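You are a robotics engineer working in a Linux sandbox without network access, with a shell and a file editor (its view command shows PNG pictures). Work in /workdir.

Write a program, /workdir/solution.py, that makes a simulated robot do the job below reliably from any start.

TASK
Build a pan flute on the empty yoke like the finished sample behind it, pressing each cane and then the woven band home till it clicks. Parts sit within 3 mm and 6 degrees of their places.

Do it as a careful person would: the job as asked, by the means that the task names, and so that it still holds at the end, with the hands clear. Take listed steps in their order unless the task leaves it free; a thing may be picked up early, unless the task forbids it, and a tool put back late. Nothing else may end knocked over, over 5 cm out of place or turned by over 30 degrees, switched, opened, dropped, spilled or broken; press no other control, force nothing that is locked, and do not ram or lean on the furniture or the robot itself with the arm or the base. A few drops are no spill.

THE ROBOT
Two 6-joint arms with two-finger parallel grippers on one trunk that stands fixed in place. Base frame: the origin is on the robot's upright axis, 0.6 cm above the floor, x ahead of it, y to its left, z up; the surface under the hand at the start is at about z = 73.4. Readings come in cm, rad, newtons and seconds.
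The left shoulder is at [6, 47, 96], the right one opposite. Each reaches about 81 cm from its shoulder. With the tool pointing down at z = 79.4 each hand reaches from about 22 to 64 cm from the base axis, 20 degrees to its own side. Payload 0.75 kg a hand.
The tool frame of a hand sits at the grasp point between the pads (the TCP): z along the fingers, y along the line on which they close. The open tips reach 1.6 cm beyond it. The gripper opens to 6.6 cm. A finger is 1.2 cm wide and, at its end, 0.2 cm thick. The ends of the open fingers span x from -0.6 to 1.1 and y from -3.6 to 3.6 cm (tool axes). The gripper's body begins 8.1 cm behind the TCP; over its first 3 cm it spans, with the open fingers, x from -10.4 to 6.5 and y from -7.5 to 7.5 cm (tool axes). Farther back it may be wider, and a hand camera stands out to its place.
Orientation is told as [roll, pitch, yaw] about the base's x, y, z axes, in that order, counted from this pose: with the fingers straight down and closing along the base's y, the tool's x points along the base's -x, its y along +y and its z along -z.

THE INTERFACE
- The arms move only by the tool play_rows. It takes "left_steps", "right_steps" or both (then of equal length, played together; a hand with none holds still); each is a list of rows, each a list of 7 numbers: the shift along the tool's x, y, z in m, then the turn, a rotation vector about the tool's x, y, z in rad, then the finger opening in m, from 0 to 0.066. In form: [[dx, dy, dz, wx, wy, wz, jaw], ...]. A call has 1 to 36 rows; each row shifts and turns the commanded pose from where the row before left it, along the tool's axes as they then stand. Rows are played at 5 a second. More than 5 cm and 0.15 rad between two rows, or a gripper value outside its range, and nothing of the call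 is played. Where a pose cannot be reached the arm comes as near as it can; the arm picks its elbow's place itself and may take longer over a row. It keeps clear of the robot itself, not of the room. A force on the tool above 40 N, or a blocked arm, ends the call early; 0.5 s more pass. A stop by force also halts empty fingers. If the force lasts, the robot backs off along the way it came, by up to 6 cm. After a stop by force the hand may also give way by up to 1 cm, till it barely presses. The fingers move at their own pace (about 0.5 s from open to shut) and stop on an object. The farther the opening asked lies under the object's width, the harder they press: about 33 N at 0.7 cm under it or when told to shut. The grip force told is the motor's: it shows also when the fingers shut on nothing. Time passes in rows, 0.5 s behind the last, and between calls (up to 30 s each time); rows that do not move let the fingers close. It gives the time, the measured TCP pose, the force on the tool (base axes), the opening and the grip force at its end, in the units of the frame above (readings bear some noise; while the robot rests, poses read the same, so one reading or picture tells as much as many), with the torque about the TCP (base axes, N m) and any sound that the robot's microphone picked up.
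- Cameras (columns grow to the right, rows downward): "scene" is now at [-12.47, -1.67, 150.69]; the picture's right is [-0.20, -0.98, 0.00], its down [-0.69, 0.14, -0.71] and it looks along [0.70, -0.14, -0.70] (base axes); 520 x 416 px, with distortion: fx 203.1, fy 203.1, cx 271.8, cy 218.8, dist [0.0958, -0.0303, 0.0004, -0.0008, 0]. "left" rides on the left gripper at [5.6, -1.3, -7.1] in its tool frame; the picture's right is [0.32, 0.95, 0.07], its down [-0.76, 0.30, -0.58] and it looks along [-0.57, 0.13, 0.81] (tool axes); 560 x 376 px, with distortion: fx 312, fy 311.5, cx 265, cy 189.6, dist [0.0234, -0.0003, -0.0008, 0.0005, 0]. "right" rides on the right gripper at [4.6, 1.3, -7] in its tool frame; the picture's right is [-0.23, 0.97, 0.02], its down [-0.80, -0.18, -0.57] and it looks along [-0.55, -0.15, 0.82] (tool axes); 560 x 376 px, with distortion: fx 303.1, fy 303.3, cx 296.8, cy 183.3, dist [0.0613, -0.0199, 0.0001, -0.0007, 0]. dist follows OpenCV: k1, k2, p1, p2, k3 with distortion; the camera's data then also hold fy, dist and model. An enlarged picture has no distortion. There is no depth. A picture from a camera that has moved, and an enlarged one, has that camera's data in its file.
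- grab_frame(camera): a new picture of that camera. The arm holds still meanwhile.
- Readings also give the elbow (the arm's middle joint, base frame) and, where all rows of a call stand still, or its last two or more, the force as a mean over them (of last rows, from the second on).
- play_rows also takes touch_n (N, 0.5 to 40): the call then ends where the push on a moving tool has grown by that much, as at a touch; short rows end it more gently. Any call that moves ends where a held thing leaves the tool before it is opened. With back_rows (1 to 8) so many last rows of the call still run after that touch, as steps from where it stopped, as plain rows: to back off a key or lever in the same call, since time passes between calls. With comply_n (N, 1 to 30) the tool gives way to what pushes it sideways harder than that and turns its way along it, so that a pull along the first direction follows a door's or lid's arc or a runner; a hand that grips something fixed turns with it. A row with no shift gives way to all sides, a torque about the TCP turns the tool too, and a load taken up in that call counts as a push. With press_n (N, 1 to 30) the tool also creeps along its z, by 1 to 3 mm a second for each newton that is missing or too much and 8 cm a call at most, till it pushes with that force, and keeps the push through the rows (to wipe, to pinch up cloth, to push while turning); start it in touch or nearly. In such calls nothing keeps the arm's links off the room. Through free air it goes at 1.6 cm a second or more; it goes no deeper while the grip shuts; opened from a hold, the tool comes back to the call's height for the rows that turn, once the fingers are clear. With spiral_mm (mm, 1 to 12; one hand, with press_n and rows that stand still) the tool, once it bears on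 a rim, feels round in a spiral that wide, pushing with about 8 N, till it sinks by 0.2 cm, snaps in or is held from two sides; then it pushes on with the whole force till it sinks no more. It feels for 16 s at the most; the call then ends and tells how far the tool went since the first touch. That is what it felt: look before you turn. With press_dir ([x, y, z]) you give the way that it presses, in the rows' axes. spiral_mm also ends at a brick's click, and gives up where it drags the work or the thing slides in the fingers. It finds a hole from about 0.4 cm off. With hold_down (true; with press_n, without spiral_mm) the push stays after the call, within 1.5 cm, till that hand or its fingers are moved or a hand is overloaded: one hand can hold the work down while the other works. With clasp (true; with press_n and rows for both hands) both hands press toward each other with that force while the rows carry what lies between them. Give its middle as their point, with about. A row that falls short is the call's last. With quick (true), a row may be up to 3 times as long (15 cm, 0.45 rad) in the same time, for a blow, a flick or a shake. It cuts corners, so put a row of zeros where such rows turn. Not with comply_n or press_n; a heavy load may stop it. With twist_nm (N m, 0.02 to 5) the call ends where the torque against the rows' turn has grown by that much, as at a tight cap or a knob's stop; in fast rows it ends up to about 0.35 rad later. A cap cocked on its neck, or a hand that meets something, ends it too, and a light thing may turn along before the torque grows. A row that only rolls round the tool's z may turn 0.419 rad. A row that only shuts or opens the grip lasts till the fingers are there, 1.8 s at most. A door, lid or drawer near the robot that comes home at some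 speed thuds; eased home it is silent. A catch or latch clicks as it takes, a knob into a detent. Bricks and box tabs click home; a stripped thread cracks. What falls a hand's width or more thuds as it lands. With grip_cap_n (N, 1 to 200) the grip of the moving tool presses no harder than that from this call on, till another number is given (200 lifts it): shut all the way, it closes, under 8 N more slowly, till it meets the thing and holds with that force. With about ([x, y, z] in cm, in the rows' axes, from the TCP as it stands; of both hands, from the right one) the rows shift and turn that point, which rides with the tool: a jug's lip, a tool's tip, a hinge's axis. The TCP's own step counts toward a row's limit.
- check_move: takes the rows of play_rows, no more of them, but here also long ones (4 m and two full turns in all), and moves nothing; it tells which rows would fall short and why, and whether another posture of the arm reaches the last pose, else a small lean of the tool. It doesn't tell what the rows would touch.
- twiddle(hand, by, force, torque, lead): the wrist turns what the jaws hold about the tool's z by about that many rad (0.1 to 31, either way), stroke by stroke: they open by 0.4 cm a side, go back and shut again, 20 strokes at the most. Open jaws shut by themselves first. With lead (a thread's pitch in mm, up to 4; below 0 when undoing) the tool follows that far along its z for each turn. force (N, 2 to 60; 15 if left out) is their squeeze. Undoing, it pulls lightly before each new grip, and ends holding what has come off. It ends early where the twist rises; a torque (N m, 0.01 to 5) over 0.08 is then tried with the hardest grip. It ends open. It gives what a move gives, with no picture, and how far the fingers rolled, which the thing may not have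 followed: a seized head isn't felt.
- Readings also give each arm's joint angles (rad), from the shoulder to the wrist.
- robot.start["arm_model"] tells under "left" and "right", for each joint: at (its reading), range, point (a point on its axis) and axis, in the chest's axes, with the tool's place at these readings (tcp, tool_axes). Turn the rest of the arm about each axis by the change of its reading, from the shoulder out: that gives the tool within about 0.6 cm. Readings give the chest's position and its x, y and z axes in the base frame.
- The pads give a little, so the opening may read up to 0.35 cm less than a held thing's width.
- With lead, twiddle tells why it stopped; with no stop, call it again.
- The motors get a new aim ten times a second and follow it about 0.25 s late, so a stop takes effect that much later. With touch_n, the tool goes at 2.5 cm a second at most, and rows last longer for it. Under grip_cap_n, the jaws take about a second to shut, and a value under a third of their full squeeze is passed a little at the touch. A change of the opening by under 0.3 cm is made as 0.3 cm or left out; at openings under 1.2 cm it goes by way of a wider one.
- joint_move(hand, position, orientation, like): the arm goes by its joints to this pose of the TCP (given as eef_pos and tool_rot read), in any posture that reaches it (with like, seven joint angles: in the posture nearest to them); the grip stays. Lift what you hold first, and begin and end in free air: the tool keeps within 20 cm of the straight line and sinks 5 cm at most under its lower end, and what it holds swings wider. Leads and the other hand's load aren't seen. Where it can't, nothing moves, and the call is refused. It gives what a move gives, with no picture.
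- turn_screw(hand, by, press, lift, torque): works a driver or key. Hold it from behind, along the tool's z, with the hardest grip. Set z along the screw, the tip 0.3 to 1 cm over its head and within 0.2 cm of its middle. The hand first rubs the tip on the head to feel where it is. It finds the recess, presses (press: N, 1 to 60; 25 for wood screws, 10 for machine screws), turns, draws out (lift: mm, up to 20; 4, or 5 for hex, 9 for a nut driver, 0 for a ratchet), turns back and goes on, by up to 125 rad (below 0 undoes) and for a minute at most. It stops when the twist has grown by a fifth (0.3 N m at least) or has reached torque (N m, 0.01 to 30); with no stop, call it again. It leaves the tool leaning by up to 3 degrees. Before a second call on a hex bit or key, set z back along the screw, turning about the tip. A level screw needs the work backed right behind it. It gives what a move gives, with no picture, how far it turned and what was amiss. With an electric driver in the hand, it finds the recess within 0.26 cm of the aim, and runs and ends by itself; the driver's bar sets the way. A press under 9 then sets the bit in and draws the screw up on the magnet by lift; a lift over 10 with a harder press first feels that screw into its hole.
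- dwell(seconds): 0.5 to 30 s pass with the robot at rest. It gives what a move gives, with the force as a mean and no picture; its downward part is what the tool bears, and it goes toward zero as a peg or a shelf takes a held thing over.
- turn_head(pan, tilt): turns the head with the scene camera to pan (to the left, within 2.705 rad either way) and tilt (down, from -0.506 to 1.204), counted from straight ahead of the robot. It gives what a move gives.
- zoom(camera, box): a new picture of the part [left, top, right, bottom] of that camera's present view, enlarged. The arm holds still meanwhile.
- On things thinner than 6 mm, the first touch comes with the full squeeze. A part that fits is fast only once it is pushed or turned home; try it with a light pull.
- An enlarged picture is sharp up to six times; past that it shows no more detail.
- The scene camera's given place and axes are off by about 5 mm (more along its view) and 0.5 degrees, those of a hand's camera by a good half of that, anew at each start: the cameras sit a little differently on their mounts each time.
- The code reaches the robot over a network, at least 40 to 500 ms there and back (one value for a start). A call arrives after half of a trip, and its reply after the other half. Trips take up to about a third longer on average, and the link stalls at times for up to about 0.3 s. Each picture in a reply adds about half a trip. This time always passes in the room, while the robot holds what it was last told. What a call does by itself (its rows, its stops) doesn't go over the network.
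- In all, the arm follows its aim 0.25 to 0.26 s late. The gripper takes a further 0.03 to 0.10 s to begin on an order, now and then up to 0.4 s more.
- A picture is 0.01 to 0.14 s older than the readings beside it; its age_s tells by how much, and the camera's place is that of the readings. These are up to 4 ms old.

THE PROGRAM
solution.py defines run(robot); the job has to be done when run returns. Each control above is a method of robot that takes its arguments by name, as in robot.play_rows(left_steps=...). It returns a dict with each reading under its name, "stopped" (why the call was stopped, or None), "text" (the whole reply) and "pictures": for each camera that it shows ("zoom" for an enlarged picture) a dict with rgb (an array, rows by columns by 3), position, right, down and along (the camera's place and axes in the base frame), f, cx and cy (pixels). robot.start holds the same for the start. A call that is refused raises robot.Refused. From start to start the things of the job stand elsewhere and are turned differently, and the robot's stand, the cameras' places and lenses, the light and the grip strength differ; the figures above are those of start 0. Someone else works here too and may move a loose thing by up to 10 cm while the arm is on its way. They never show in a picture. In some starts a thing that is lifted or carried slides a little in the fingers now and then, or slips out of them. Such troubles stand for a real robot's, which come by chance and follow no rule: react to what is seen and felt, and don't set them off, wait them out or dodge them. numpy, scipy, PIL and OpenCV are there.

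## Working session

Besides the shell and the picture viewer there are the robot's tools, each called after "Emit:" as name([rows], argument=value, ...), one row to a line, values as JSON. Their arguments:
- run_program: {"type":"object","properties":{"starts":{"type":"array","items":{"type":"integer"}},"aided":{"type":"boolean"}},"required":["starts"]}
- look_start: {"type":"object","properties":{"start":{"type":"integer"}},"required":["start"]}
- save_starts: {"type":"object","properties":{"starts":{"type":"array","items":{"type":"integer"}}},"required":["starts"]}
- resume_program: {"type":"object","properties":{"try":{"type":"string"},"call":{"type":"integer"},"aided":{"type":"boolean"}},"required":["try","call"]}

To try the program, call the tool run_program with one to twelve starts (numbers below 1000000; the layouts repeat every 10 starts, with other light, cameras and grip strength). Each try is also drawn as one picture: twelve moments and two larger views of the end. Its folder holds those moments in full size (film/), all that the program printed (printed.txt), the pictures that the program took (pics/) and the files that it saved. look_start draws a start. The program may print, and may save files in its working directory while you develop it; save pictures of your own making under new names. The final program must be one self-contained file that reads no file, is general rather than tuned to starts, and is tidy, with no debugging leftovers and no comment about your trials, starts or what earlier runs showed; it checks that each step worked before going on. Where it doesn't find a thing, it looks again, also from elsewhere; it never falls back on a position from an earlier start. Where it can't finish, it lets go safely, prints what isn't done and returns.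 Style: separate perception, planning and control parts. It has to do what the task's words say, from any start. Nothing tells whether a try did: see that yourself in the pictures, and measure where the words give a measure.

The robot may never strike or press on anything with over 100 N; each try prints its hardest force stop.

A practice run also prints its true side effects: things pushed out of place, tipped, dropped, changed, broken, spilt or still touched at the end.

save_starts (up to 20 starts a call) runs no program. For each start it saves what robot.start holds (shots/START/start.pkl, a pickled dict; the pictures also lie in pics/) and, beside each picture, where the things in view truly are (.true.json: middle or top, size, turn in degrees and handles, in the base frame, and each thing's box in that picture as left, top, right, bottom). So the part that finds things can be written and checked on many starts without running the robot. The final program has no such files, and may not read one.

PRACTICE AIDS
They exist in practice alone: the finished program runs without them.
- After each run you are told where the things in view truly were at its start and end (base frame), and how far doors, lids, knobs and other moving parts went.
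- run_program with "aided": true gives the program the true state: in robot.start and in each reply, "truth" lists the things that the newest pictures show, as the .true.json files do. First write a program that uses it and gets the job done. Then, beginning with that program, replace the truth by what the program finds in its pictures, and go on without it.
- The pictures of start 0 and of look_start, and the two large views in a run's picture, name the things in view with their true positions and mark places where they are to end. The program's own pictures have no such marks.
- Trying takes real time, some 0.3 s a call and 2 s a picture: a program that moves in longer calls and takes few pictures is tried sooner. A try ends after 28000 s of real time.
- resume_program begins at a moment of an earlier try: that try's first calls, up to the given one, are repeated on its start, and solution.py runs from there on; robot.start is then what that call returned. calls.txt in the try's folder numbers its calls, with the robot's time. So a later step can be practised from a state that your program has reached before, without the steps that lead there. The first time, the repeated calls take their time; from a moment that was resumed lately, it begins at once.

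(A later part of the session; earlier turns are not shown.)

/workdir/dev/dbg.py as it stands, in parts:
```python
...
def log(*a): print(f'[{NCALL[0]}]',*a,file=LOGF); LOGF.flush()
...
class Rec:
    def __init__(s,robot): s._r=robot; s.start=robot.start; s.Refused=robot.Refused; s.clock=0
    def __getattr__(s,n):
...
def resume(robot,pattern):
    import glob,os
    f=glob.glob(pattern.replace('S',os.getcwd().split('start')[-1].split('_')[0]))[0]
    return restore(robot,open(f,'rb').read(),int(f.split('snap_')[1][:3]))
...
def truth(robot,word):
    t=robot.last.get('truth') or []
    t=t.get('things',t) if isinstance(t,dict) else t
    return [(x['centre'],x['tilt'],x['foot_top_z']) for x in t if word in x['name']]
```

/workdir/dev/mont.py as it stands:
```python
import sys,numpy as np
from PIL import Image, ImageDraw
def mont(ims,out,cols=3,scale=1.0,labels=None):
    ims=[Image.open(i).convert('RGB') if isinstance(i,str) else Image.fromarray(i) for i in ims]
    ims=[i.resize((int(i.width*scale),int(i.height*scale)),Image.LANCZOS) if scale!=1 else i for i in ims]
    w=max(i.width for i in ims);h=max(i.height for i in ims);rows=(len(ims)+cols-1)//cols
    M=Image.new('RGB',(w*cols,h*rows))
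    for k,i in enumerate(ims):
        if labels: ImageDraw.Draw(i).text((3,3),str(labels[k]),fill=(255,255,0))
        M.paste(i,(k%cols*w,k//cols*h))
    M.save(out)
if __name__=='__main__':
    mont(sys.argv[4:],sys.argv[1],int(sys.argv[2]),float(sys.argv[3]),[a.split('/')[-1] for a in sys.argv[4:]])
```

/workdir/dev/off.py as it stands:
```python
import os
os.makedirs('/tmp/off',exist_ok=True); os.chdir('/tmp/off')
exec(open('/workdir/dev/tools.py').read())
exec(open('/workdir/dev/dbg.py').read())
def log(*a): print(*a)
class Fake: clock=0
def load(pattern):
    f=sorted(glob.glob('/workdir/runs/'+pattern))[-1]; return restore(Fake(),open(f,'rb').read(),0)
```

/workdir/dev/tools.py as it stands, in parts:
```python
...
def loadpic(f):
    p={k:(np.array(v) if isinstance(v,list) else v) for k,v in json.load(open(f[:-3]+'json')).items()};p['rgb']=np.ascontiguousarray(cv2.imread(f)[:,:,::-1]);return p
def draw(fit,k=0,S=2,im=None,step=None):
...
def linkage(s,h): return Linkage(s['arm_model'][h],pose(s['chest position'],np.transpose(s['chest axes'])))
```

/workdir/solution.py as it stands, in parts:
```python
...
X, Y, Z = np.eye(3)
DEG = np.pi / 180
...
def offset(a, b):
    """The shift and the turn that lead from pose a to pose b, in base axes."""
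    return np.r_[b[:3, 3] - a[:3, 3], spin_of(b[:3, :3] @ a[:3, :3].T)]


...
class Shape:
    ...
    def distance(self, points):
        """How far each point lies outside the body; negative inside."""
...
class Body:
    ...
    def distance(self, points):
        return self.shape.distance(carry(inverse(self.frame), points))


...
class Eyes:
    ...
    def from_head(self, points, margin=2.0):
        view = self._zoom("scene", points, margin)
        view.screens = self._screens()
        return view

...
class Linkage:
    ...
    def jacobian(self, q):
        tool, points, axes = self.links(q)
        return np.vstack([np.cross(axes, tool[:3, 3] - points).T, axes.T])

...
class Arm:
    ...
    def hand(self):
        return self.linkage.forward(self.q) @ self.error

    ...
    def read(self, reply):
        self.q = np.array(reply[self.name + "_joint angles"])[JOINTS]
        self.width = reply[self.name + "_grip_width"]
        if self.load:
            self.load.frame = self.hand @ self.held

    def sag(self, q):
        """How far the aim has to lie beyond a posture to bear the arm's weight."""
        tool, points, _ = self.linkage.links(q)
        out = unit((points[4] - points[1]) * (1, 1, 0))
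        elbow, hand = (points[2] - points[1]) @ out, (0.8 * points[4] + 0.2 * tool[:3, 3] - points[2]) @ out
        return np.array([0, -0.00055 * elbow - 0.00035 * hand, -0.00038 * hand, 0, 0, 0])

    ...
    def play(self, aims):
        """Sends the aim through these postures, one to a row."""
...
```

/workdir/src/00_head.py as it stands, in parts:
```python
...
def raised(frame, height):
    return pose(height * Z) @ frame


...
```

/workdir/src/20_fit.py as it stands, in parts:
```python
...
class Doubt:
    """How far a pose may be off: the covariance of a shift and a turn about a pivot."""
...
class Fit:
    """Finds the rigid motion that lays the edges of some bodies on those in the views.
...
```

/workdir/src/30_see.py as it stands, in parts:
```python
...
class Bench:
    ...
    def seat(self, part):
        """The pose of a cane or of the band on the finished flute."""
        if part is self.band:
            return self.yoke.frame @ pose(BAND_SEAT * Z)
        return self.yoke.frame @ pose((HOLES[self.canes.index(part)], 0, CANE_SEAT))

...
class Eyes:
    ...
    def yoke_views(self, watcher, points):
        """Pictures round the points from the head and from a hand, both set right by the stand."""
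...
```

```bash
cd /workdir && for s in 14 9 25 13; do echo == $s; grep -n "urge" runs/020_start$s/dbg.txt | tail -39 | head -1 | cut -c1-40; n=$(grep -n "urge" runs/020_start$s/dbg.txt | tail -39 | head -1 | cut -d: -f1); sed -n "$((n-4)),$((n+3))p" runs/020_start$s/dbg.txt | cut -c1-170; done; sed -n 1,30p runs/020_start16/dbg.txt | cut -c1-200; ls runs/020_start16/pics
```

```text
== 14
35:[39]    urge 18 right miss mm [-0.11 
[35]     fit 12 sight red cane 1 sup [0.88] [200] step [ 0.03 -0.01  0.11] [ 0.89  0.96 -0.  ]
[36]    slide right miss mm [-1.    0.01 -0.68] deg [-0.33 -0.08  0.11] F [-7. -4.  2.] w 3.89
[37]    grip right 0.0 -> 1.73 33.1
[38]    slide right miss mm [ -0.84   0.18 -14.21] deg [0.14 0.86 0.07] F [ 14.   6. -15.] w 1.73
[39]    urge 18 right miss mm [-0.11  1.05  1.12] deg [ 0.73  0.11 -0.28] F [  0.  -0. -17.] w 1.73
[40]    urge 22 right miss mm [-0.14  0.61 -0.59] deg [ 0.52  0.1  -0.3 ] F [  2.   2. -21.] w 1.73
[41]    urge 26 right miss mm [0.2  0.45 0.59] deg [ 0.4  -0.07 -0.27] F [ -0.   2. -22.] w 1.73
[42]    urge 30 right miss mm [0.31 0.85 1.78] deg [ 0.12 -0.3  -0.37] F [  2.   2. -25.] w 1.73
== 9
153:[131]    urge 18 right miss mm [-1. 
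[127]     fit 55 sight yellow cane 1 sup [0.9] [136] step [ 0.09 -0.07 -0.79] [ 0.82  0.59 -0.  ]
[128]    slide right miss mm [-0.54  0.25 -0.75] deg [-0.12  0.06 -0.24] F [-7. -4.  3.] w 3.72
[129]    grip right 0.0 -> 1.56 33.0
[130]    slide right miss mm [ -1.41   0.27 -14.35] deg [0.04 0.89 0.67] F [ 16.   7. -16.] w 1.56
[131]    urge 18 right miss mm [-1.    0.07  2.84] deg [0.53 0.07 0.04] F [ -2.  -4. -16.] w 1.56
[132]    urge 18 right miss mm [-1.09 -0.07  0.11] deg [0.5  0.06 0.  ] F [  0.  -1. -16.] w 1.56
[133]    urge 22 right miss mm [-0.83 -0.06  0.74] deg [ 0.49 -0.05 -0.09] F [ -0.  -2. -19.] w 1.56
[134]    urge 26 right miss mm [-1.12  0.47  1.54] deg [ 0.19 -0.11 -0.19] F [  1.  -0. -23.] w 1.56
== 25
331:[250]    urge 18 left miss mm [0.1  
[246]    slide left miss mm [3.22 0.66 5.48] deg [ 0.17 -0.52 -0.02] F [ 8.  2. -3.] w 3.78
[247]    slide left miss mm [-2.62 -0.64 -3.12] deg [-0.09  0.4   0.19] F [1. 1. 3.] w 3.78
[248]    grip left 0.0 -> 1.66 32.8
[249]    slide left miss mm [  0.24   0.57 -12.51] deg [ 0.85  0.52 -0.12] F [ 12.  -2. -15.] w 1.66
[250]    urge 18 left miss mm [0.1  0.68 1.28] deg [ 0.71  0.31 -0.47] F [ -6.  -3. -18.] w 1.66
[251]    urge 18 left miss mm [0.43 0.28 1.62] deg [ 0.52  0.22 -0.62] F [ -6.  -2. -15.] w 1.66
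[252]    urge 18 left miss mm [0.34 0.88 1.1 ] deg [ 0.31  0.24 -0.66] F [ -6.  -1. -15.] w 1.66
[253]    urge 22 left miss mm [0.42 0.56 0.66] deg [ 0.15  0.31 -0.62] F [ -1.  -0. -18.] w 1.66
== 13
336:[259]    urge 18 right miss mm [-0.4
[255]    slide right miss mm [-2.04  0.01 -2.53] deg [-0.44  0.8  -0.1 ] F [ 1. -1.  2.] w 3.91
[256]    slide right miss mm [-0.81  0.86 -0.71] deg [ 0.08 -0.02  0.12] F [-2. -0. -2.] w 3.91
[257]    grip right 0.0 -> 1.74 33.2
[258]    slide right miss mm [ -0.12   0.13 -12.43] deg [-0.62  0.49 -0.55] F [ 19.   8. -14.] w 1.74
[259]    urge 18 right miss mm [-0.45 -0.43  2.2 ] deg [-0.18 -0.1   0.24] F [ -6.  -1. -15.] w 1.72
[260]    urge 18 right miss mm [-0.54 -0.34  0.43] deg [-0.12 -0.1   0.33] F [ -4.   0. -16.] w 1.72
[261]    urge 22 right miss mm [-0.38 -0.18  1.27] deg [-0.03 -0.18  0.34] F [ -1.  -0. -17.] w 1.72
[262]    urge 22 right miss mm [-0.57  0.05  0.48] deg [ 0.12 -0.1   0.35] F [  1.  -0. -19.] w 1.72
[0] > survey t=0
[3]     fit 1 mount_camera  1 sup [0.97] [150] step [0.16 0.02 0.12] [ 0.16 -0.04 -0.24]
[6]     fit 2 mount_camera  1 sup [0.98] [150] step [-0.37 -0.27 -0.17] [-0.18  0.07 -0.06]
[14] Traceback (most recent call last):
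  File "solution.py", line 1592, in run
    job.survey(); b=job.bench
    ~~~~~~~~~~^^
  File "solution.py", line 1533, in g
    r=f(s,*a,**k)
  File "solution.py", line 1290, in survey
    self.eyes.find_fixtures()
    ~~~~~~~~~~~~~~~~~~~~~~~^^
  File "solution.py", line 652, in find_fixtures
    raise Trouble("the yoke and its two racks were not found")
<run_path>.Trouble: the yoke and its two racks were not found

[14] cpu 7.664858235
000_left.json
000_left.png
000_right.json
000_right.png
000_scene.json
000_scene.png
003_left.json
003_left.png
007_right.json
007_right.png
008_zoom.json
008_zoom.png
009_zoom.json
009_zoom.png
010_zoom.json
010_zoom.png
011_zoom.json
011_zoom.png
012_zoom.json
012_zoom.png
014_zoom.json
014_zoom.png
015_zoom.json
015_zoom.png
016_zoom.json
016_zoom.png
```

```bash
cd /workdir && cat > dev/t_x.py <<'EOF'
def run(robot):
    robot=Rec(robot); S=os.getcwd().split('start')[-1].split('_')[0]
    g={}; exec(open('/workdir/dev/x_conf.py').read(),g)
    job=resume(robot,g['SNAP'][int(S)]); b=job.bench
    try: exec(open('/workdir/dev/x_body.py').read(),{**globals(),**locals()})
    except Exception: log(traceback.format_exc()[-900:]); print(traceback.format_exc()[-150:])
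EOF
cat > dev/x_conf.py <<'EOF'
SNAP={s:f'/workdir/runs/020_start{s}/snaps/snap_{c:03d}_a.pkl' for s,c in {14:37,9:129,25:248,13:257}.items()}
EOF
cat > dev/x_body.py <<'EOF'
arm=[a for a in job.arms if a.jaw==0][0]
part=min(b.canes,key=lambda c:c.distance(arm.hand[:3,3][None])[0]); h0=arm.hand
def show(tag):
    F=np.round(robot.moved[arm.name+'_force']); M=np.round(robot.moved[arm.name+'_moment'],2); job.eyes.from_head(part.corners)
    log(tag,'t %.0f'%robot.clock,'d mm',10*(arm.hand-h0)[:3,3],'rot',offset(h0,arm.hand)[3:]/DEG,'F',F,M,arm.width,truth(robot,part.name.split()[0]))
def pull(push,n):
    y=arm.linkage.jacobian(arm.q)[:3]/arm.STIFFNESS
    arm.play([arm.q+arm.sag(arm.q)+push*Z@y]*n)
show('grip')
for push in [16]*4+[22]*4+[28]*4+[34]*4+[24]*14:
    pull(push,30); show(f'up {push}')
    if (arm.hand-h0)[2,3]>3: break
EOF
cat src/*.py dev/dbg.py dev/t_x.py > solution.py; ls runs/020_start14/snaps | head -40 | tail -20
```

```text
snap_042_a.pkl
snap_043_a.pkl
snap_044_a.pkl
snap_045_a.pkl
snap_046_a.pkl
snap_047_a.pkl
snap_048_a.pkl
snap_049_a.pkl
snap_050_a.pkl
snap_051_a.pkl
snap_052_a.pkl
snap_053_a.pkl
snap_054_a.pkl
snap_055_a.pkl
snap_056_a.pkl
snap_057_a.pkl
snap_058_a.pkl
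snap_059_a.pkl
snap_060_a.pkl
snap_061_a.pkl
```

Emit:
resume_program(try="020_start14", call=37, aided=true)

```text
start 14: the program ran to its end; ended at 77 s after 0 calls; force stops 0; side effects: flute cane is still touched; picture: runs/021_start14/film.png
truly, at the start (base frame, cm): red-banded cane middle [61.7, -31.5, 82.0], turned -89.0 degrees; orange-banded cane middle [60.8, 19.9, 81.1], turned -89.0 degrees; yellow-banded cane middle [61.7, -36.7, 80.3], turned -89.0 degrees; green-banded cane middle [61.0, 9.5, 79.9], turned -89.0 degrees; teal-banded cane middle [60.9, 14.7, 79.3], turned -89.0 degrees; blue-banded cane middle [61.8, -41.8, 78.7], turned -89.0 degrees; purple-banded cane middle [60.8, 25.1, 78.1], turned -89.0 degrees; woven band middle [50.7, -22.6, 74.1], turned -53.0 degrees
truly, at the end (base frame, cm): red-banded cane middle [61.7, -31.5, 82.0], turned -89.0 degrees; orange-banded cane middle [60.8, 19.9, 81.1], turned -89.0 degrees; yellow-banded cane middle [61.7, -36.7, 80.3], turned -89.0 degrees; green-banded cane middle [61.0, 9.5, 79.9], turned -89.0 degrees; teal-banded cane middle [60.9, 14.7, 79.3], turned -89.0 degrees; blue-banded cane middle [61.8, -41.8, 78.7], turned -89.0 degrees; purple-banded cane middle [60.8, 25.1, 78.1], turned -89.0 degrees; woven band middle [50.7, -22.6, 74.1], turned -53.0 degrees; flute yoke middle [60.3, -9.7, 78.0], turned -89.0 degrees; finished sample flute middle [89.3, -9.2, 91.4], turned -89.0 degrees
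^^^^^^^^^^^^^^^^^^^^^^^^^
  File "<string>", line 9, in <module>
  File "<string>", line 4, in show
TypeError: 'function' object is not subscriptable
```

```bash
cd /workdir && cut -c1-220 $(ls -d runs/*_start14 | tail -1)/dbg.txt
```

```text
[37] Traceback (most recent call last):
  File "solution.py", line 1593, in run
    try: exec(open('/workdir/dev/x_body.py').read(),{**globals(),**locals()})
         ~~~~^^^^^^^^^^^^^^^^^^^^^^^^^^^^^^^^^^^^^^^^^^^^^^^^^^^^^^^^^^^^^^^^
  File "<string>", line 9, in <module>
  File "<string>", line 4, in show
TypeError: 'function' object is not subscriptable
```

```bash
cd /workdir && sed -i 's/s.Refused=robot.Refused; s.clock=0/s.Refused=robot.Refused; s.clock=0; s.moved=s.last=robot.start/' dev/dbg.py && cat src/*.py dev/dbg.py dev/t_x.py > solution.py
```

```text
(no output)
```

Emit:
resume_program(try="020_start14", call=37, aided=true)

```text
start 14: the program ran to its end; ended at 197 s after 35 calls; force stops 0; side effects: flute cane is still touched; picture: runs/022_start14/film.png
truly, at the start (base frame, cm): red-banded cane middle [61.7, -31.5, 82.0], turned -89.0 degrees; orange-banded cane middle [60.8, 19.9, 81.1], turned -89.0 degrees; yellow-banded cane middle [61.7, -36.7, 80.3], turned -89.0 degrees; green-banded cane middle [61.0, 9.5, 79.9], turned -89.0 degrees; teal-banded cane middle [60.9, 14.7, 79.3], turned -89.0 degrees; blue-banded cane middle [61.8, -41.8, 78.7], turned -89.0 degrees; purple-banded cane middle [60.8, 25.1, 78.1], turned -89.0 degrees; woven band middle [50.7, -22.6, 74.1], turned -53.0 degrees
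truly, at the end (base frame, cm): red-banded cane middle [61.7, -31.5, 83.5], turned -87.0 degrees; orange-banded cane middle [60.8, 19.9, 81.1], turned -89.0 degrees; yellow-banded cane middle [61.7, -36.7, 80.3], turned -89.0 degrees; green-banded cane middle [61.0, 9.5, 79.9], turned -89.0 degrees; teal-banded cane middle [60.9, 14.7, 79.3], turned -89.0 degrees; blue-banded cane middle [61.8, -41.8, 78.7], turned -89.0 degrees; purple-banded cane middle [60.8, 25.1, 78.1], turned -89.0 degrees; woven band middle [50.7, -22.6, 74.1], turned -53.0 degrees; flute yoke middle [60.3, -9.7, 78.0], turned -89.0 degrees; finished sample flute middle [89.3, -9.2, 91.4], turned -89.0 degrees
```

```bash
cd /workdir && cut -c1-220 $(ls -d runs/*_start14 | tail -1)/dbg.txt
```

```text
[38] grip t 0 d mm [0. 0. 0.] rot [-0.  0. -0.] F [-7. -4.  1.] [ 0.17 -0.11  0.13] 1.73 [([61.7, -31.5, 82.0], 0, [73.8, 90.3])]
[40] up 16 t 84 d mm [-0.18  0.88  0.21] rot [ 0.07 -0.05 -0.24] F [  0.   0. -15.] [ 0.15 -0.1   0.14] 1.73 [([61.7, -31.5, 82.1], 0, [73.8, 90.3])]
[42] up 16 t 91 d mm [0.01 0.84 0.82] rot [ 0.03 -0.06 -0.3 ] F [ -1.   0. -14.] [ 0.08 -0.03  0.14] 1.73 [([61.7, -31.5, 82.1], 0, [73.9, 90.4])]
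[44] up 16 t 98 d mm [0.17 0.96 1.22] rot [ 0.09 -0.08 -0.38] F [ -1.  -1. -14.] [ 0.16 -0.04  0.15] 1.73 [([61.7, -31.5, 82.2], 0, [73.9, 90.5])]
[46] up 16 t 105 d mm [0.47 0.92 1.96] rot [ 0.08 -0.18 -0.47] F [  1.   1. -14.] [-0.04  0.01  0.03] 1.73 [([61.7, -31.4, 82.3], 0, [74.0, 90.5])]
[48] up 22 t 112 d mm [0.42 0.36 2.29] rot [ 0.13 -0.26 -0.95] F [ -3.   0. -18.] [0.21 0.13 0.05] 1.73 [([61.7, -31.4, 82.3], 0, [74.1, 90.6])]
[50] up 22 t 119 d mm [0.14 1.16 2.7 ] rot [-0.03 -0.32 -0.86] F [  2.   2. -17.] [0.26 0.19 0.07] 1.73 [([61.7, -31.4, 82.4], 0, [74.2, 90.7])]
[52] up 22 t 126 d mm [0.31 0.67 3.44] rot [-0.29 -0.42 -0.86] F [  1.   2. -18.] [0.24 0.17 0.01] 1.73 [([61.7, -31.4, 82.5], 0, [74.2, 90.7])]
[54] up 22 t 133 d mm [-0.14  1.07  4.56] rot [-0.37 -0.53 -1.13] F [ -4.  -1. -18.] [0.04 0.05 0.2 ] 1.73 [([61.7, -31.5, 82.6], 0, [74.3, 90.8])]
[56] up 28 t 140 d mm [0.09 1.22 6.18] rot [-0.45 -0.73 -1.34] F [ -1.  -1. -24.] [0.17 0.03 0.19] 1.73 [([61.7, -31.5, 82.7], 0, [74.4, 90.9])]
[58] up 28 t 147 d mm [0.16 0.51 7.57] rot [-0.61 -0.88 -1.66] F [ -2.  -1. -23.] [0.1  0.03 0.13] 1.73 [([61.7, -31.5, 82.8], 0, [74.5, 91.0])]
[60] up 28 t 154 d mm [ 0.33  0.68 10.5 ] rot [-0.81 -1.23 -2.09] F [ -0.   0. -22.] [0.22 0.18 0.03] 1.73 [([61.7, -31.5, 82.9], 0, [74.6, 91.1])]
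[62] up 28 t 161 d mm [ 0.44  1.55 12.05] rot [-0.85 -1.42 -2.21] F [ -0.   0. -23.] [0.16 0.03 0.15] 1.73 [([61.7, -31.5, 83.0], 0, [74.7, 91.2])]
[64] up 34 t 168 d mm [ 1.26  2.05 15.54] rot [-1.18 -1.91 -2.39] F [  3.   2. -27.] [0.26 0.2  0.04] 1.73 [([61.7, -31.5, 83.1], 0, [74.8, 91.4])]
[66] up 34 t 176 d mm [ 1.37  0.71 19.47] rot [-1.73 -2.37 -3.04] F [  3.   3. -26.] [0.26 0.25 0.06] 1.7 [([61.7, -31.5, 83.2], 0, [75.0, 91.5])]
[68] up 34 t 182 d mm [ 2.13  0.33 23.32] rot [-2.41 -3.03 -3.41] F [  5.   5. -26.] [0.25 0.3  0.01] 1.7 [([61.8, -31.5, 83.3], 1, [75.0, 91.6])]
[70] up 34 t 190 d mm [ 2.65  1.35 29.01] rot [-2.75 -3.75 -3.99] F [  3.   3. -26.] [0.24 0.2  0.04] 1.7 [([61.8, -31.5, 83.4], 1, [75.1, 91.7])]
[72] up 24 t 197 d mm [ 2.16  0.61 31.36] rot [-3.14 -3.98 -4.23] F [  4.   3. -19.] [0.15 0.24 0.07] 1.7 [([61.7, -31.5, 83.5], 1, [75.2, 91.8])]
```

```bash
cd /workdir && for s in 2 7 10 11 18 9 13 25; do echo == $s; grep -E "heard|push_home|INSPECT|PRESS|> mount" runs/020_start$s/dbg.txt | sed -e 's/  */ /g' | cut -c1-150 | grep -v "^.*> mount" | awk '{printf "%s\n",$0}' | sed -e 's/TEXT //' -e 's/tilt.*clicks/clicks/' | head -44; done | cut -c1-110 | head -230
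```

```text
== 2
[75] heard: snap
[76] PRESS calls 3 moved [-0.55 0.31 -1.61]
[80] INSPECT red cane True [0.17 0.29 0.18] clicks 1 [([53.5, -11.0, 82.6], 0, [74.4, 90.9])]
[106] heard: snap
[107] PRESS calls 5 moved [-0.35 -0.89 -4.14]
[111] INSPECT orange cane True [ 0.25 1.46 -0.45] clicks 2 [([53.7, -13.3, 81.7], 0, [74.4, 89.1])]
[154] heard: snap
[155] PRESS calls 4 moved [-0.81 -0.17 -1.24]
[159] INSPECT yellow cane True [0.08 0.13 0.09] clicks 3 [([53.7, -15.6, 80.9], 0, [74.4, 87.5])]
[190] heard: snap
[191] PRESS calls 5 moved [ 0.66 -0.63 -3.22]
[195] INSPECT green cane True [ 0.84 1.12 -0.1 ] clicks 4 [([53.8, -17.9, 80.5], 0, [74.4, 86.7])]
[219] heard: snap
[220] PRESS calls 5 moved [-0.11 0.13 -5.24]
[224] INSPECT teal cane True [ 1.18 0.68 -0.53] clicks 5 [([53.8, -20.0, 79.9], 0, [74.4, 85.4])]
[250] heard: snap
[251] PRESS calls 5 moved [ 0.12 -1.38 -3.17]
[255] INSPECT blue cane True [0.67 0.02 0.03] clicks 6 [([53.9, -22.0, 79.3], 0, [74.4, 84.2])]
[300] heard: snap
[301] PRESS calls 5 moved [ 0.38 -0.31 -6.44]
[305] INSPECT purple cane True [ 0.64 -0.08 -0.06] clicks 7 [([54.0, -24.0, 78.7], 0, [74.4, 83.1])]
[346] INSPECT band False [-0.09 2.18 2.34] clicks 7 [([53.8, -17.3, 79.7], 0, [78.9, 80.5])]
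[346] > push_home band t=574
[347] heard: pop
 self.push_home(suspect, (x, 0, suspect.shape.high[2]), clicks)
 File "solution.py", line 1459, in push_home
== 7
[80] heard: snap
[81] PRESS calls 4 moved [-0.3 -0.12 -3.41]
[85] INSPECT red cane True [ 0.19 1.17 -0.29] clicks 1 [([53.6, -10.1, 83.8], 0, [75.5, 92.0])]
[146] PRESS calls 5 moved [ 1.24 0.32 -2.39]
[150] INSPECT orange cane True [0.41 1.41 0.73] clicks 1 [([53.7, -12.5, 83.0], 0, [75.7, 90.4])]
[150] > push_home orange cane t=306
[159] heard: snap
[160] PRESS calls 5 moved [-0.75 1.06 0.11]
[163] INSPECT orange cane True [ 0.42 1.42 -0.35] clicks 2 [([53.7, -12.5, 82.9], 0, [75.5, 90.2])]
[189] heard: snap
[190] PRESS calls 4 moved [ 0.18 -0.14 -1.88]
[194] INSPECT yellow cane True [ 0.77 0.31 -0.08] clicks 3 [([53.6, -14.9, 82.1], 0, [75.5, 88.6])]
[257] heard: snap
[258] PRESS calls 3 moved [ 1.03 0.19 -2.79]
[262] INSPECT green cane True [ 0.75 0.47 -0.2 ] clicks 4 [([53.7, -17.1, 81.7], 0, [75.5, 87.8])]
[305] heard: snap
[306] PRESS calls 4 moved [ 1.38 -0.37 -3.66]
[310] INSPECT teal cane True [ 0.19 -0.01 0.14] clicks 5 [([53.8, -19.1, 81.0], 0, [75.5, 86.5])]
[337] PRESS calls 6 moved [ 0.39 0.94 -13.57]
[341] INSPECT blue cane True [0.22 0.08 1.77] clicks 5 [([53.9, -21.2, 80.6], 0, [75.7, 85.5])]
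[341] > push_home blue cane t=665
[352] heard: snap
[353] PRESS calls 5 moved [-0.08 0.67 -1.13]
[356] INSPECT blue cane True [-0.07 -0.13 0.66] clicks 6 [([53.9, -21.2, 80.4], 0, [75.5, 85.3])]
[402] heard: snap
[403] PRESS calls 4 moved [ 0.05 -0.7 -1.97]
[407] INSPECT purple cane True [-0.2 -0.05 0.58] clicks 7 [([54.0, -23.1, 79.9], 0, [75.5, 84.2])]
[448] INSPECT band False [0.01 2.31 2.26] clicks 7 [([53.8, -16.5, 80.9], 0, [80.1, 81.7])]
[448] > push_home band t=825
[449] heard: pop, pop
 self.push_home(suspect, (x, 0, suspect.shape.high[2]), clicks)
 File "solution.py", line 1459, in push_home
== 10
[61] heard: snap
[62] PRESS calls 5 moved [ 2.56 -1.64 -3.84]
[66] INSPECT red cane True [ 0.84 1.26 -0.38] clicks 1 [([51.3, -8.7, 82.3], 0, [74.0, 90.5])]
[109] heard: snap
[110] PRESS calls 4 moved [ 0.57 -1.19 -4.55]
[114] INSPECT orange cane True [ 0.18 0.85 -0.19] clicks 2 [([51.2, -11.0, 81.4], 0, [74.0, 88.7])]
[138] heard: snap
[139] PRESS calls 4 moved [ 0.72 -0.47 -3.09]
[143] INSPECT yellow cane True [ 0.74 0.26 -0.09] clicks 3 [([51.2, -13.3, 80.6], 0, [74.0, 87.1])]
[164] heard: snap
[165] PRESS calls 2 moved [ 0.66 0.24 -1.11]
[169] INSPECT green cane True [ 0.73 0.64 -0.23] clicks 4 [([51.2, -15.5, 80.2], 0, [74.0, 86.3])]
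[217] PRESS calls 6 moved [ 0.53 -1.59 -10.83]
[221] INSPECT teal cane True [0.9 0.71 0.65] clicks 4 [([51.1, -17.7, 79.6], 0, [74.1, 85.1])]
[221] > push_home teal cane t=408
[230] heard: snap
[231] PRESS calls 5 moved [ 0.31 -0.51 -1.08]
[234] INSPECT teal cane True [ 0.66 0.54 -0.44] clicks 5 [([51.1, -17.6, 79.5], 0, [74.0, 85.0])]
[257] heard: snap
[258] PRESS calls 4 moved [ 1.09 -1.1 -4.09]
[262] INSPECT blue cane True [0.37 0.33 0.04] clicks 6 [([51.1, -19.6, 78.9], 0, [74.0, 83.8])]
[294] INSPECT purple cane True [-0.32 -0.27 1.84] clicks 6 [([51.1, -21.6, 78.5], 0, [74.1, 82.8])]
[294] > push_home purple cane t=530
[301] heard: snap
[302] PRESS calls 4 moved [ 1.42 -0.36 -0.72]
[305] INSPECT purple cane True [-0.4 0.02 0.65] clicks 7 [([51.1, -21.6, 78.4], 0, [74.0, 82.7])]
[346] heard: snap
[347] PRESS calls 4 moved [ 0.43 -0.55 -2.84]
[351] INSPECT band True [-0.23 2.03 1.08] clicks 8 [([51.2, -15.0, 79.2], 0, [78.4, 80.0])]
== 11
[62] heard: snap
[63] PRESS calls 4 moved [ 1.25 -0.61 -0.64]
[67] INSPECT red cane True [ 0.21 -0.05 0.59] clicks 1 [([52.4, -7.3, 83.5], 0, [75.3, 91.8])]
[114] heard: snap
[115] PRESS calls 4 moved [ 0.8 -0.42 -3.55]
[119] INSPECT orange cane True [ 0.02 0.8 -0.18] clicks 2 [([52.5, -9.6, 82.6], 0, [75.3, 90.0])]
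[163] heard: snap
[164] PRESS calls 4 moved [ 0.65 -0.79 -2.49]
[168] INSPECT yellow cane True [-0.06 0.02 0.26] clicks 3 [([52.5, -11.8, 81.8], 0, [75.3, 88.4])]
[192] heard: snap
[193] PRESS calls 4 moved [ 1.3 -0.33 -4.01]
[197] INSPECT green cane True [ 0.71 0.53 -0.15] clicks 4 [([52.5, -14.1, 81.4], 0, [75.3, 87.6])]
[225] heard: snap
[226] PRESS calls 5 moved [ 1.36 -0.58 -5.14]
[230] INSPECT teal cane True [ 0.67 0.39 -0.22] clicks 5 [([52.6, -16.3, 80.8], 0, [75.3, 86.3])]
[275] heard: snap
[276] PRESS calls 4 moved [ 1.44 0.14 -2.47]
[280] INSPECT blue cane True [ 0.85 0.67 -0.46] clicks 6 [([52.6, -18.3, 80.2], 0, [75.3, 85.1])]
[303] heard: snap
[304] PRESS calls 3 moved [ 0.65 0.5 -1.97]
[308] INSPECT purple cane True [ 0.39 0.66 -0.23] clicks 7 [([52.7, -20.2, 79.6], 0, [75.3, 84.0])]
[343] INSPECT band False [-0.72 1.35 2.84] clicks 7 [([52.5, -13.5, 80.6], 0, [79.8, 81.4])]
[343] > push_home band t=581
== 18
[59] heard: snap
[60] PRESS calls 5 moved [ 0.31 -0.57 -2.18]
[64] INSPECT red cane True [ 0.44 1.19 -0.27] clicks 1 [([54.0, -6.3, 83.8], 0, [75.5, 92.0])]
[108] heard: snap
[109] PRESS calls 4 moved [-0.03 -0.43 -1.83]
[113] INSPECT orange cane True [-0.05 0.51 -0.19] clicks 2 [([54.1, -8.7, 82.9], 0, [75.5, 90.2])]
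[183] heard: snap
[184] PRESS calls 4 moved [ 1.1 -0.08 -1.87]
[188] INSPECT yellow cane True [ 0.45 -0.12 -0.03] clicks 3 [([54.3, -11.0, 82.1], 0, [75.5, 88.6])]
[213] heard: snap
[214] PRESS calls 5 moved [ 1.02 -0.04 -0.86]
[218] INSPECT green cane True [ 0.73 1.35 -0.36] clicks 4 [([54.6, -13.2, 81.7], 0, [75.5, 87.8])]
[257] heard: snap
[258] PRESS calls 3 moved [ 1.3 -0.08 -2.13]
[262] INSPECT teal cane True [0.2 0.06 0.07] clicks 5 [([54.7, -15.2, 81.0], 0, [75.5, 86.5])]
[286] heard: snap
[287] PRESS calls 5 moved [ 0.96 0.24 -2.34]
[291] INSPECT blue cane True [ 0.57 -0.08 0.33] clicks 6 [([54.9, -17.3, 80.4], 0, [75.5, 85.3])]
[320] heard: snap
[321] PRESS calls 4 moved [-1.03 -0.94 -7.33]
[325] INSPECT purple cane True [ 0.09 -0.04 0.51] clicks 7 [([55.1, -19.2, 79.9], 0, [75.5, 84.2])]
== 9
[72] heard: snap
[73] PRESS calls 4 moved [-0.84 -0.44 -3.2 ]
[77] INSPECT red cane True [ 0.29 0.81 -0.05] clicks 1 [([57.4, 5.6, 83.1], 0, [74.9, 91.4])]
[119] heard: snap
[120] PRESS calls 6 moved [ 0.11 0.01 -6.22]
[124] INSPECT orange cane True [-0.03 0.26 0.16] clicks 2 [([57.5, 3.3, 82.2], 0, [74.9, 89.6])]
== 13
[78] heard: snap
[79] PRESS calls 4 moved [ 0.32 1.13 -3.4 ]
[83] INSPECT purple cane True [-0.08 0.43 0.08] clicks 1 [([53.0, -4.4, 79.8], 0, [75.4, 84.1])]
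[111] heard: snap
[112] PRESS calls 4 moved [-0.84 -0.14 -4.85]
[116] INSPECT blue cane True [-0.67 0.92 -0.22] clicks 2 [([53.0, -2.3, 80.3], 0, [75.4, 85.2])]
[142] heard: snap
[143] PRESS calls 5 moved [-0.41 1.23 -7.27]
[147] INSPECT teal cane True [-0.52 0.6 -0.15] clicks 3 [([52.9, -0.3, 80.9], 0, [75.4, 86.4])]
[190] heard: snap
[191] PRESS calls 5 moved [-0.35 0.9 -4. ]
[195] INSPECT green cane True [-0.6 0.57 -0.15] clicks 4 [([52.9, 1.8, 81.6], 0, [75.4, 87.7])]
[218] heard: snap
[219] PRESS calls 5 moved [ 2.07 0.95 -3.86]
[223] INSPECT yellow cane True [-0.74 1.06 -0.52] clicks 5 [([52.9, 4.0, 82.0], 0, [75.4, 88.5])]
[247] heard: snap
[248] PRESS calls 3 moved [ 0.94 1.54 -1.84]
[252] INSPECT orange cane True [-0.02 -0.48 0.11] clicks 6 [([52.9, 6.2, 82.8], 0, [75.4, 90.1])]
== 25
[75] heard: snap
[76] PRESS calls 4 moved [ 0.85 0.68 -4.64]
[80] INSPECT purple cane True [-0.12 0.37 0.06] clicks 1 [([60.6, 4.3, 78.7], 0, [74.4, 83.1])]
[124] heard: snap
[125] PRESS calls 4 moved [ 2.44 -1.65 2.17]
[129] INSPECT blue cane True [-0.53 1.11 -0.26] clicks 2 [([60.7, 6.3, 79.3], 0, [74.4, 84.2])]
[174] heard: snap
[175] PRESS calls 4 moved [ 0.36 0.75 -2.37]
[179] INSPECT teal cane True [-0.49 0.48 -0.01] clicks 3 [([60.6, 8.3, 79.9], 0, [74.4, 85.4])]
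[204] heard: snap
[205] PRESS calls 3 moved [ 0.13 0.69 -2.81]
[209] INSPECT green cane True [-0.95 0.61 -0.23] clicks 4 [([60.6, 10.5, 80.5], 0, [74.4, 86.7])]
[236] heard: snap
[237] PRESS calls 4 moved [-0.66 0.52 -2.02]
[241] INSPECT yellow cane True [-0.74 0.38 -0.31] clicks 5 [([60.6, 12.7, 80.9], 0, [74.4, 87.5])]
```

```bash
cd /workdir; tail -75 runs/020_start10/dbg.txt | cut -c1-170 | grep -v "fit " | tail -42; ls runs/020_start10/f*.jpg | tail -3
```

```text
[305]    transfer right band 0.69 at [ 3.09 -0.    1.27] lean 35 az -92 q [ 0.84  0.73  1.71 -0.38  1.24  2.67]
[305] > pick right band  t=542
[305] > travel right   t=542
[309]    slide right miss mm [1.14 0.12 0.55] deg [-0.07 -0.42 -0.26] F [1. 2. 3.] w 4.96
[310]    grip right 0.0 -> 2.9 32.9
[311]    slide right miss mm [-0.31  0.86  0.82] deg [ 0.3   0.04 -0.39] F [ 5.  5. -6.] w 2.9
[312]    slide right miss mm [-0.74 -0.83 -1.16] deg [-0.06  0.35  0.07] F [ 5.  5. -4.] w 2.9
[312] > thread band t=559
[312] > travel right  t=559
[314] > post_helper t=570
[316]    WATCH mm [  3.08  -1.54 147.36] tilt [-0.84  0.19] yaw 0.5 pinch [ 2.8 -0.   1.2] f 127
[317]    slide right miss mm [-0.88 -1.87 -3.44] deg [-0.46  0.61 -0.56] F [2. 1. 2.] w 2.9
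[319]    WATCH mm [  2.01  -0.39 131.44] tilt [-0.4  0.6] yaw -0.7 pinch [ 2.8 -0.   1.2] f 130
[320]    slide right miss mm [-2.36  3.11  0.38] deg [0.14 0.17 0.53] F [-8. -4. -1.] w 2.9
[322]    WATCH mm [ -2.95  -2.78 131.64] tilt [0.08 0.12] yaw 0.6 pinch [ 2.8 -0.   1.3] f 133
[323]    slide right miss mm [ 1.12 -0.06  0.58] deg [ 0.17 -0.33  0.03] F [-0.  0.  2.] w 2.9
[325]    WATCH mm [ -0.56   0.27 130.28] tilt [ 0.25 -0.37] yaw 0.2 pinch [2.8 0.1 1.2] f 136
[326]    slide right miss mm [ 0.55 -1.04  0.7 ] deg [ 0.08 -0.15 -0.35] F [1. 0. 3.] w 2.9
[328]    WATCH mm [  1.14   1.17 110.27] tilt [0.17 0.08] yaw -0.2 pinch [2.8 0.  1.3] f 139
[329]    slide right miss mm [-0.12 -0.19 -0.58] deg [-0.03  0.37 -0.05] F [1. 1. 2.] w 2.9
[331]    WATCH mm [ 0.17  0.33 94.85] tilt [0.11 0.63] yaw 0.1 pinch [ 2.8 -0.1  1.3] f 142
[332]    slide right miss mm [0.02 0.84 0.92] deg [-0.17 -0.27  0.06] F [ 1. -1.  3.] w 2.9
[334]    WATCH mm [ 0.92  0.08 74.02] tilt [-0.41 -0.24] yaw -0.3 pinch [ 2.6 -0.   1.3] f 145
[335]    slide right miss mm [ 0.61 -1.06  0.51] deg [-0.03 -0.15 -0.05] F [ 1. -0.  2.] w 2.9
[337]    WATCH mm [ 1.2   2.2  50.01] tilt [-0.02 -1.04] yaw 0.0 pinch [ 2.6 -0.2  1.4] f 148
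[338]    slide right miss mm [ 0.97 -1.15 -0.03] deg [ 0.13 -0.11 -0.11] F [-3. -3.  2.] w 2.9
[340]    WATCH mm [-0.07  0.19 21.51] tilt [ 0.1  -2.18] yaw -0.1 pinch [ 2.7 -0.   1.3] f 151
[341]    slide right miss mm [ 2.14 -0.1   1.41] deg [ 0.15 -0.2  -0.03] F [-6. -3.  3.] w 2.9
[343]    WATCH mm [-0.15  3.23  3.21] tilt [-0.49 -2.02] yaw -0.2 pinch [ 2.8 -0.1  1.3] f 154
[344]    urge -9 right miss mm [ 0.02 -0.65 -1.45] deg [-0.23 -0.09  0.11] F [-6. -3.  7.] w 2.9
[345]    urge -13 right miss mm [-0.3  -0.64 -0.85] deg [-0.29  0.07  0.31] F [-6. -1. 12.] w 2.88
[346]    TEXT heard: snap
[346]    urge -17 right miss mm [-0.13 -0.28 -0.74] deg [-0.16 -0.05  0.39] F [-3. -0. 16.] w 2.9
[347]    PRESS calls 4 moved [ 0.43 -0.55 -2.84]
[347] > release right t=604
[348]    grip right 3.7 -> 3.69 0.1
[349]    slide right miss mm [ 2.23  1.02 -2.04] deg [-0.26 -0.16 -0.2 ] F [ 8.  3. -3.] w 3.69
[349] > secure band  t=607
[349] > post_helper t=607
[351]    INSPECT band True [-0.23  2.03  1.08] tilt [-0.13 -4.64] f 156 clicks 8 [([51.2, -15.0, 79.2], 0, [78.4, 80.0])]
[351] SNAP end
[351] cpu 56.071299281
runs/020_start10/f0154_1.jpg
runs/020_start10/f0155_0.jpg
runs/020_start10/f0156_0.jpg
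```

```bash
cd /workdir && ls runs/020_start10/f015*; ls runs/020_start10/pics | tail -4; cat > /tmp/a.py <<'EOF'
exec(open('/workdir/dev/off.py').read())
job=load('020_start10/snaps/snap*end.pkl'); b=job.bench
fs=sorted(glob.glob('/workdir/runs/020_start10/pics/*.png'))[-2:]
class L:
    def call(s,c,**k): return {'pictures':{'zoom':loadpic(fs.pop(0))}}
job.eyes.link=L()
part=b.band; seat=part.frame=raised(b.seat(part),.15)
views=job.eyes.yoke_views(job.helper,part.corners)
fit=Fit([part],views,Doubt(seat[:3,3],(0.001,0.001,0.001),.001*DEG),0)
fit2=Fit([part],views,Doubt(seat[:3,3],(0.07,0.07,0.15),DEG))
print(fit.support,fit2.support,fit2.step[:3],fit2.step[3:]/DEG)
cv2.imwrite('/tmp/o.png',np.vstack([draw(fit,1,2)[100:600,:,::-1],draw(fit2,1,2)[100:600,:,::-1]]))
cv2.imwrite('/tmp/o2.png',np.vstack([draw(fit,0,2)[200:600,:,::-1],draw(fit2,0,2)[200:600,:,::-1]]))
EOF
python3 /tmp/a.py
```

```text
runs/020_start10/f0150_0.jpg
runs/020_start10/f0151_0.jpg
runs/020_start10/f0151_1.jpg
runs/020_start10/f0152_0.jpg
runs/020_start10/f0153_0.jpg
runs/020_start10/f0154_0.jpg
runs/020_start10/f0154_1.jpg
runs/020_start10/f0155_0.jpg
runs/020_start10/f0156_0.jpg
393_zoom.json
393_zoom.png
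394_zoom.json
394_zoom.png
    fit 3 <module> band 1 sup [0.73 0.48] [729, 719] step [-0.  0. -0.] [-0. -0.  0.]
    fit 4 <module> band 1 sup [0.72 0.63] [720, 711] step [-0.09  0.08  0.02] [0.12 2.11 0.3 ]
[0.7252202079274808, 0.4808451962687744] [0.7235533864161369, 0.6290906176305594] [-0.09  0.08  0.02] [0.12 2.11 0.3 ]
```

View /tmp/o.png

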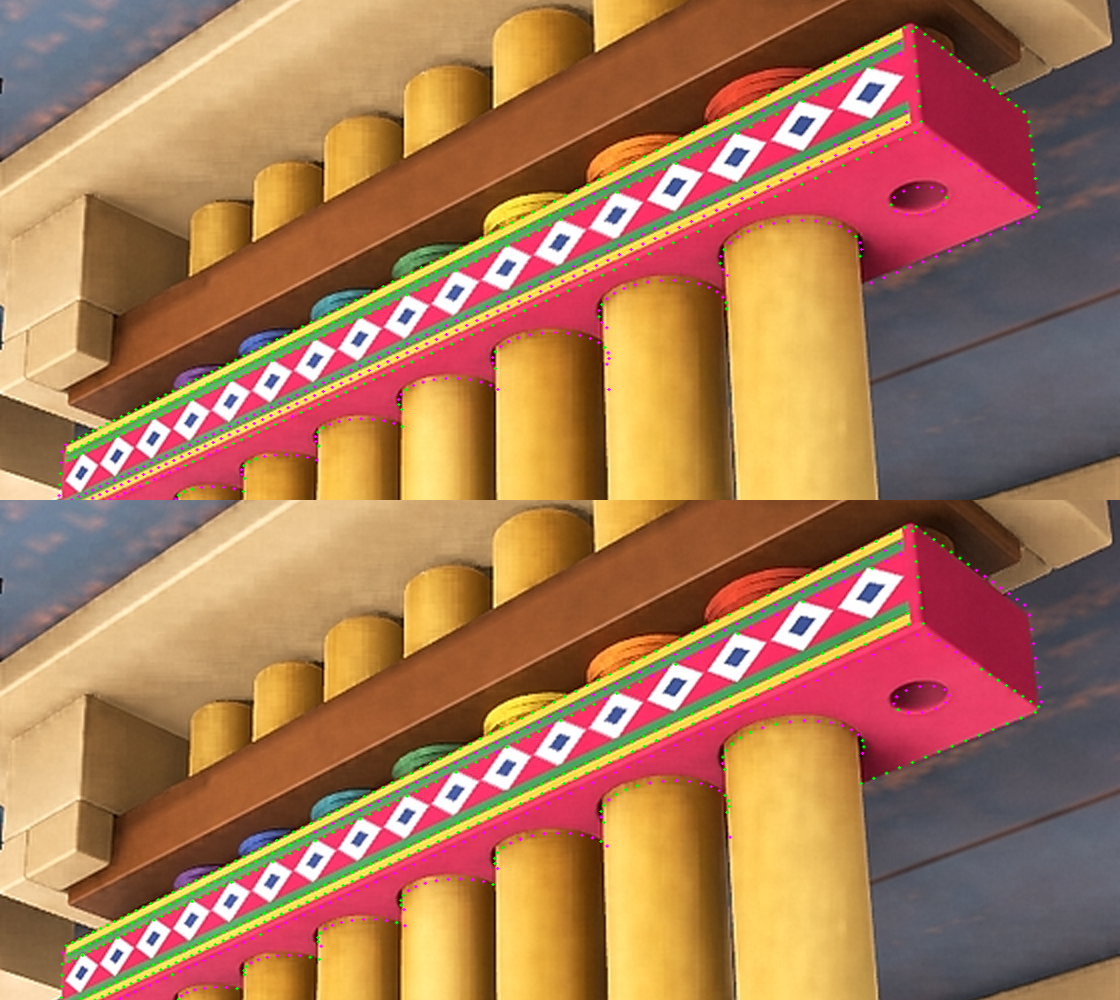

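View /tmp/o2.png

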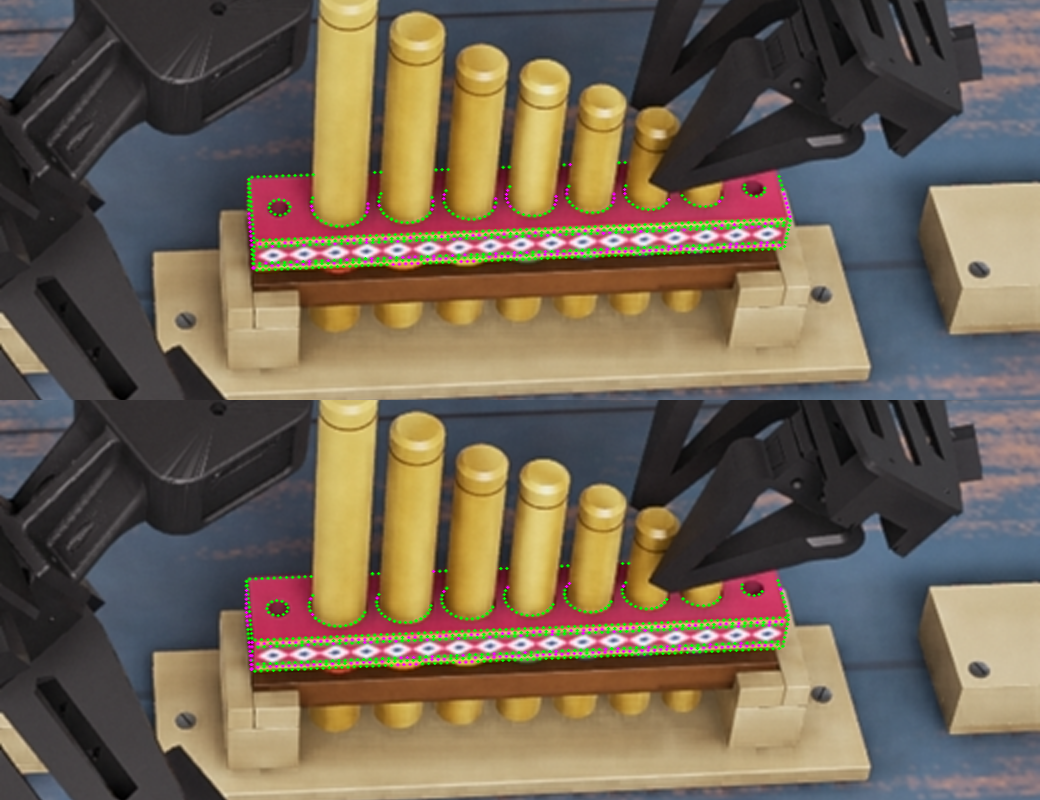

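```bash
cd /workdir && python3 dev/mont.py /tmp/o.png 3 0.8 runs/020_start16/pics/000_scene.png runs/020_start16/pics/*zoom.png
```

```text
(no output)
```

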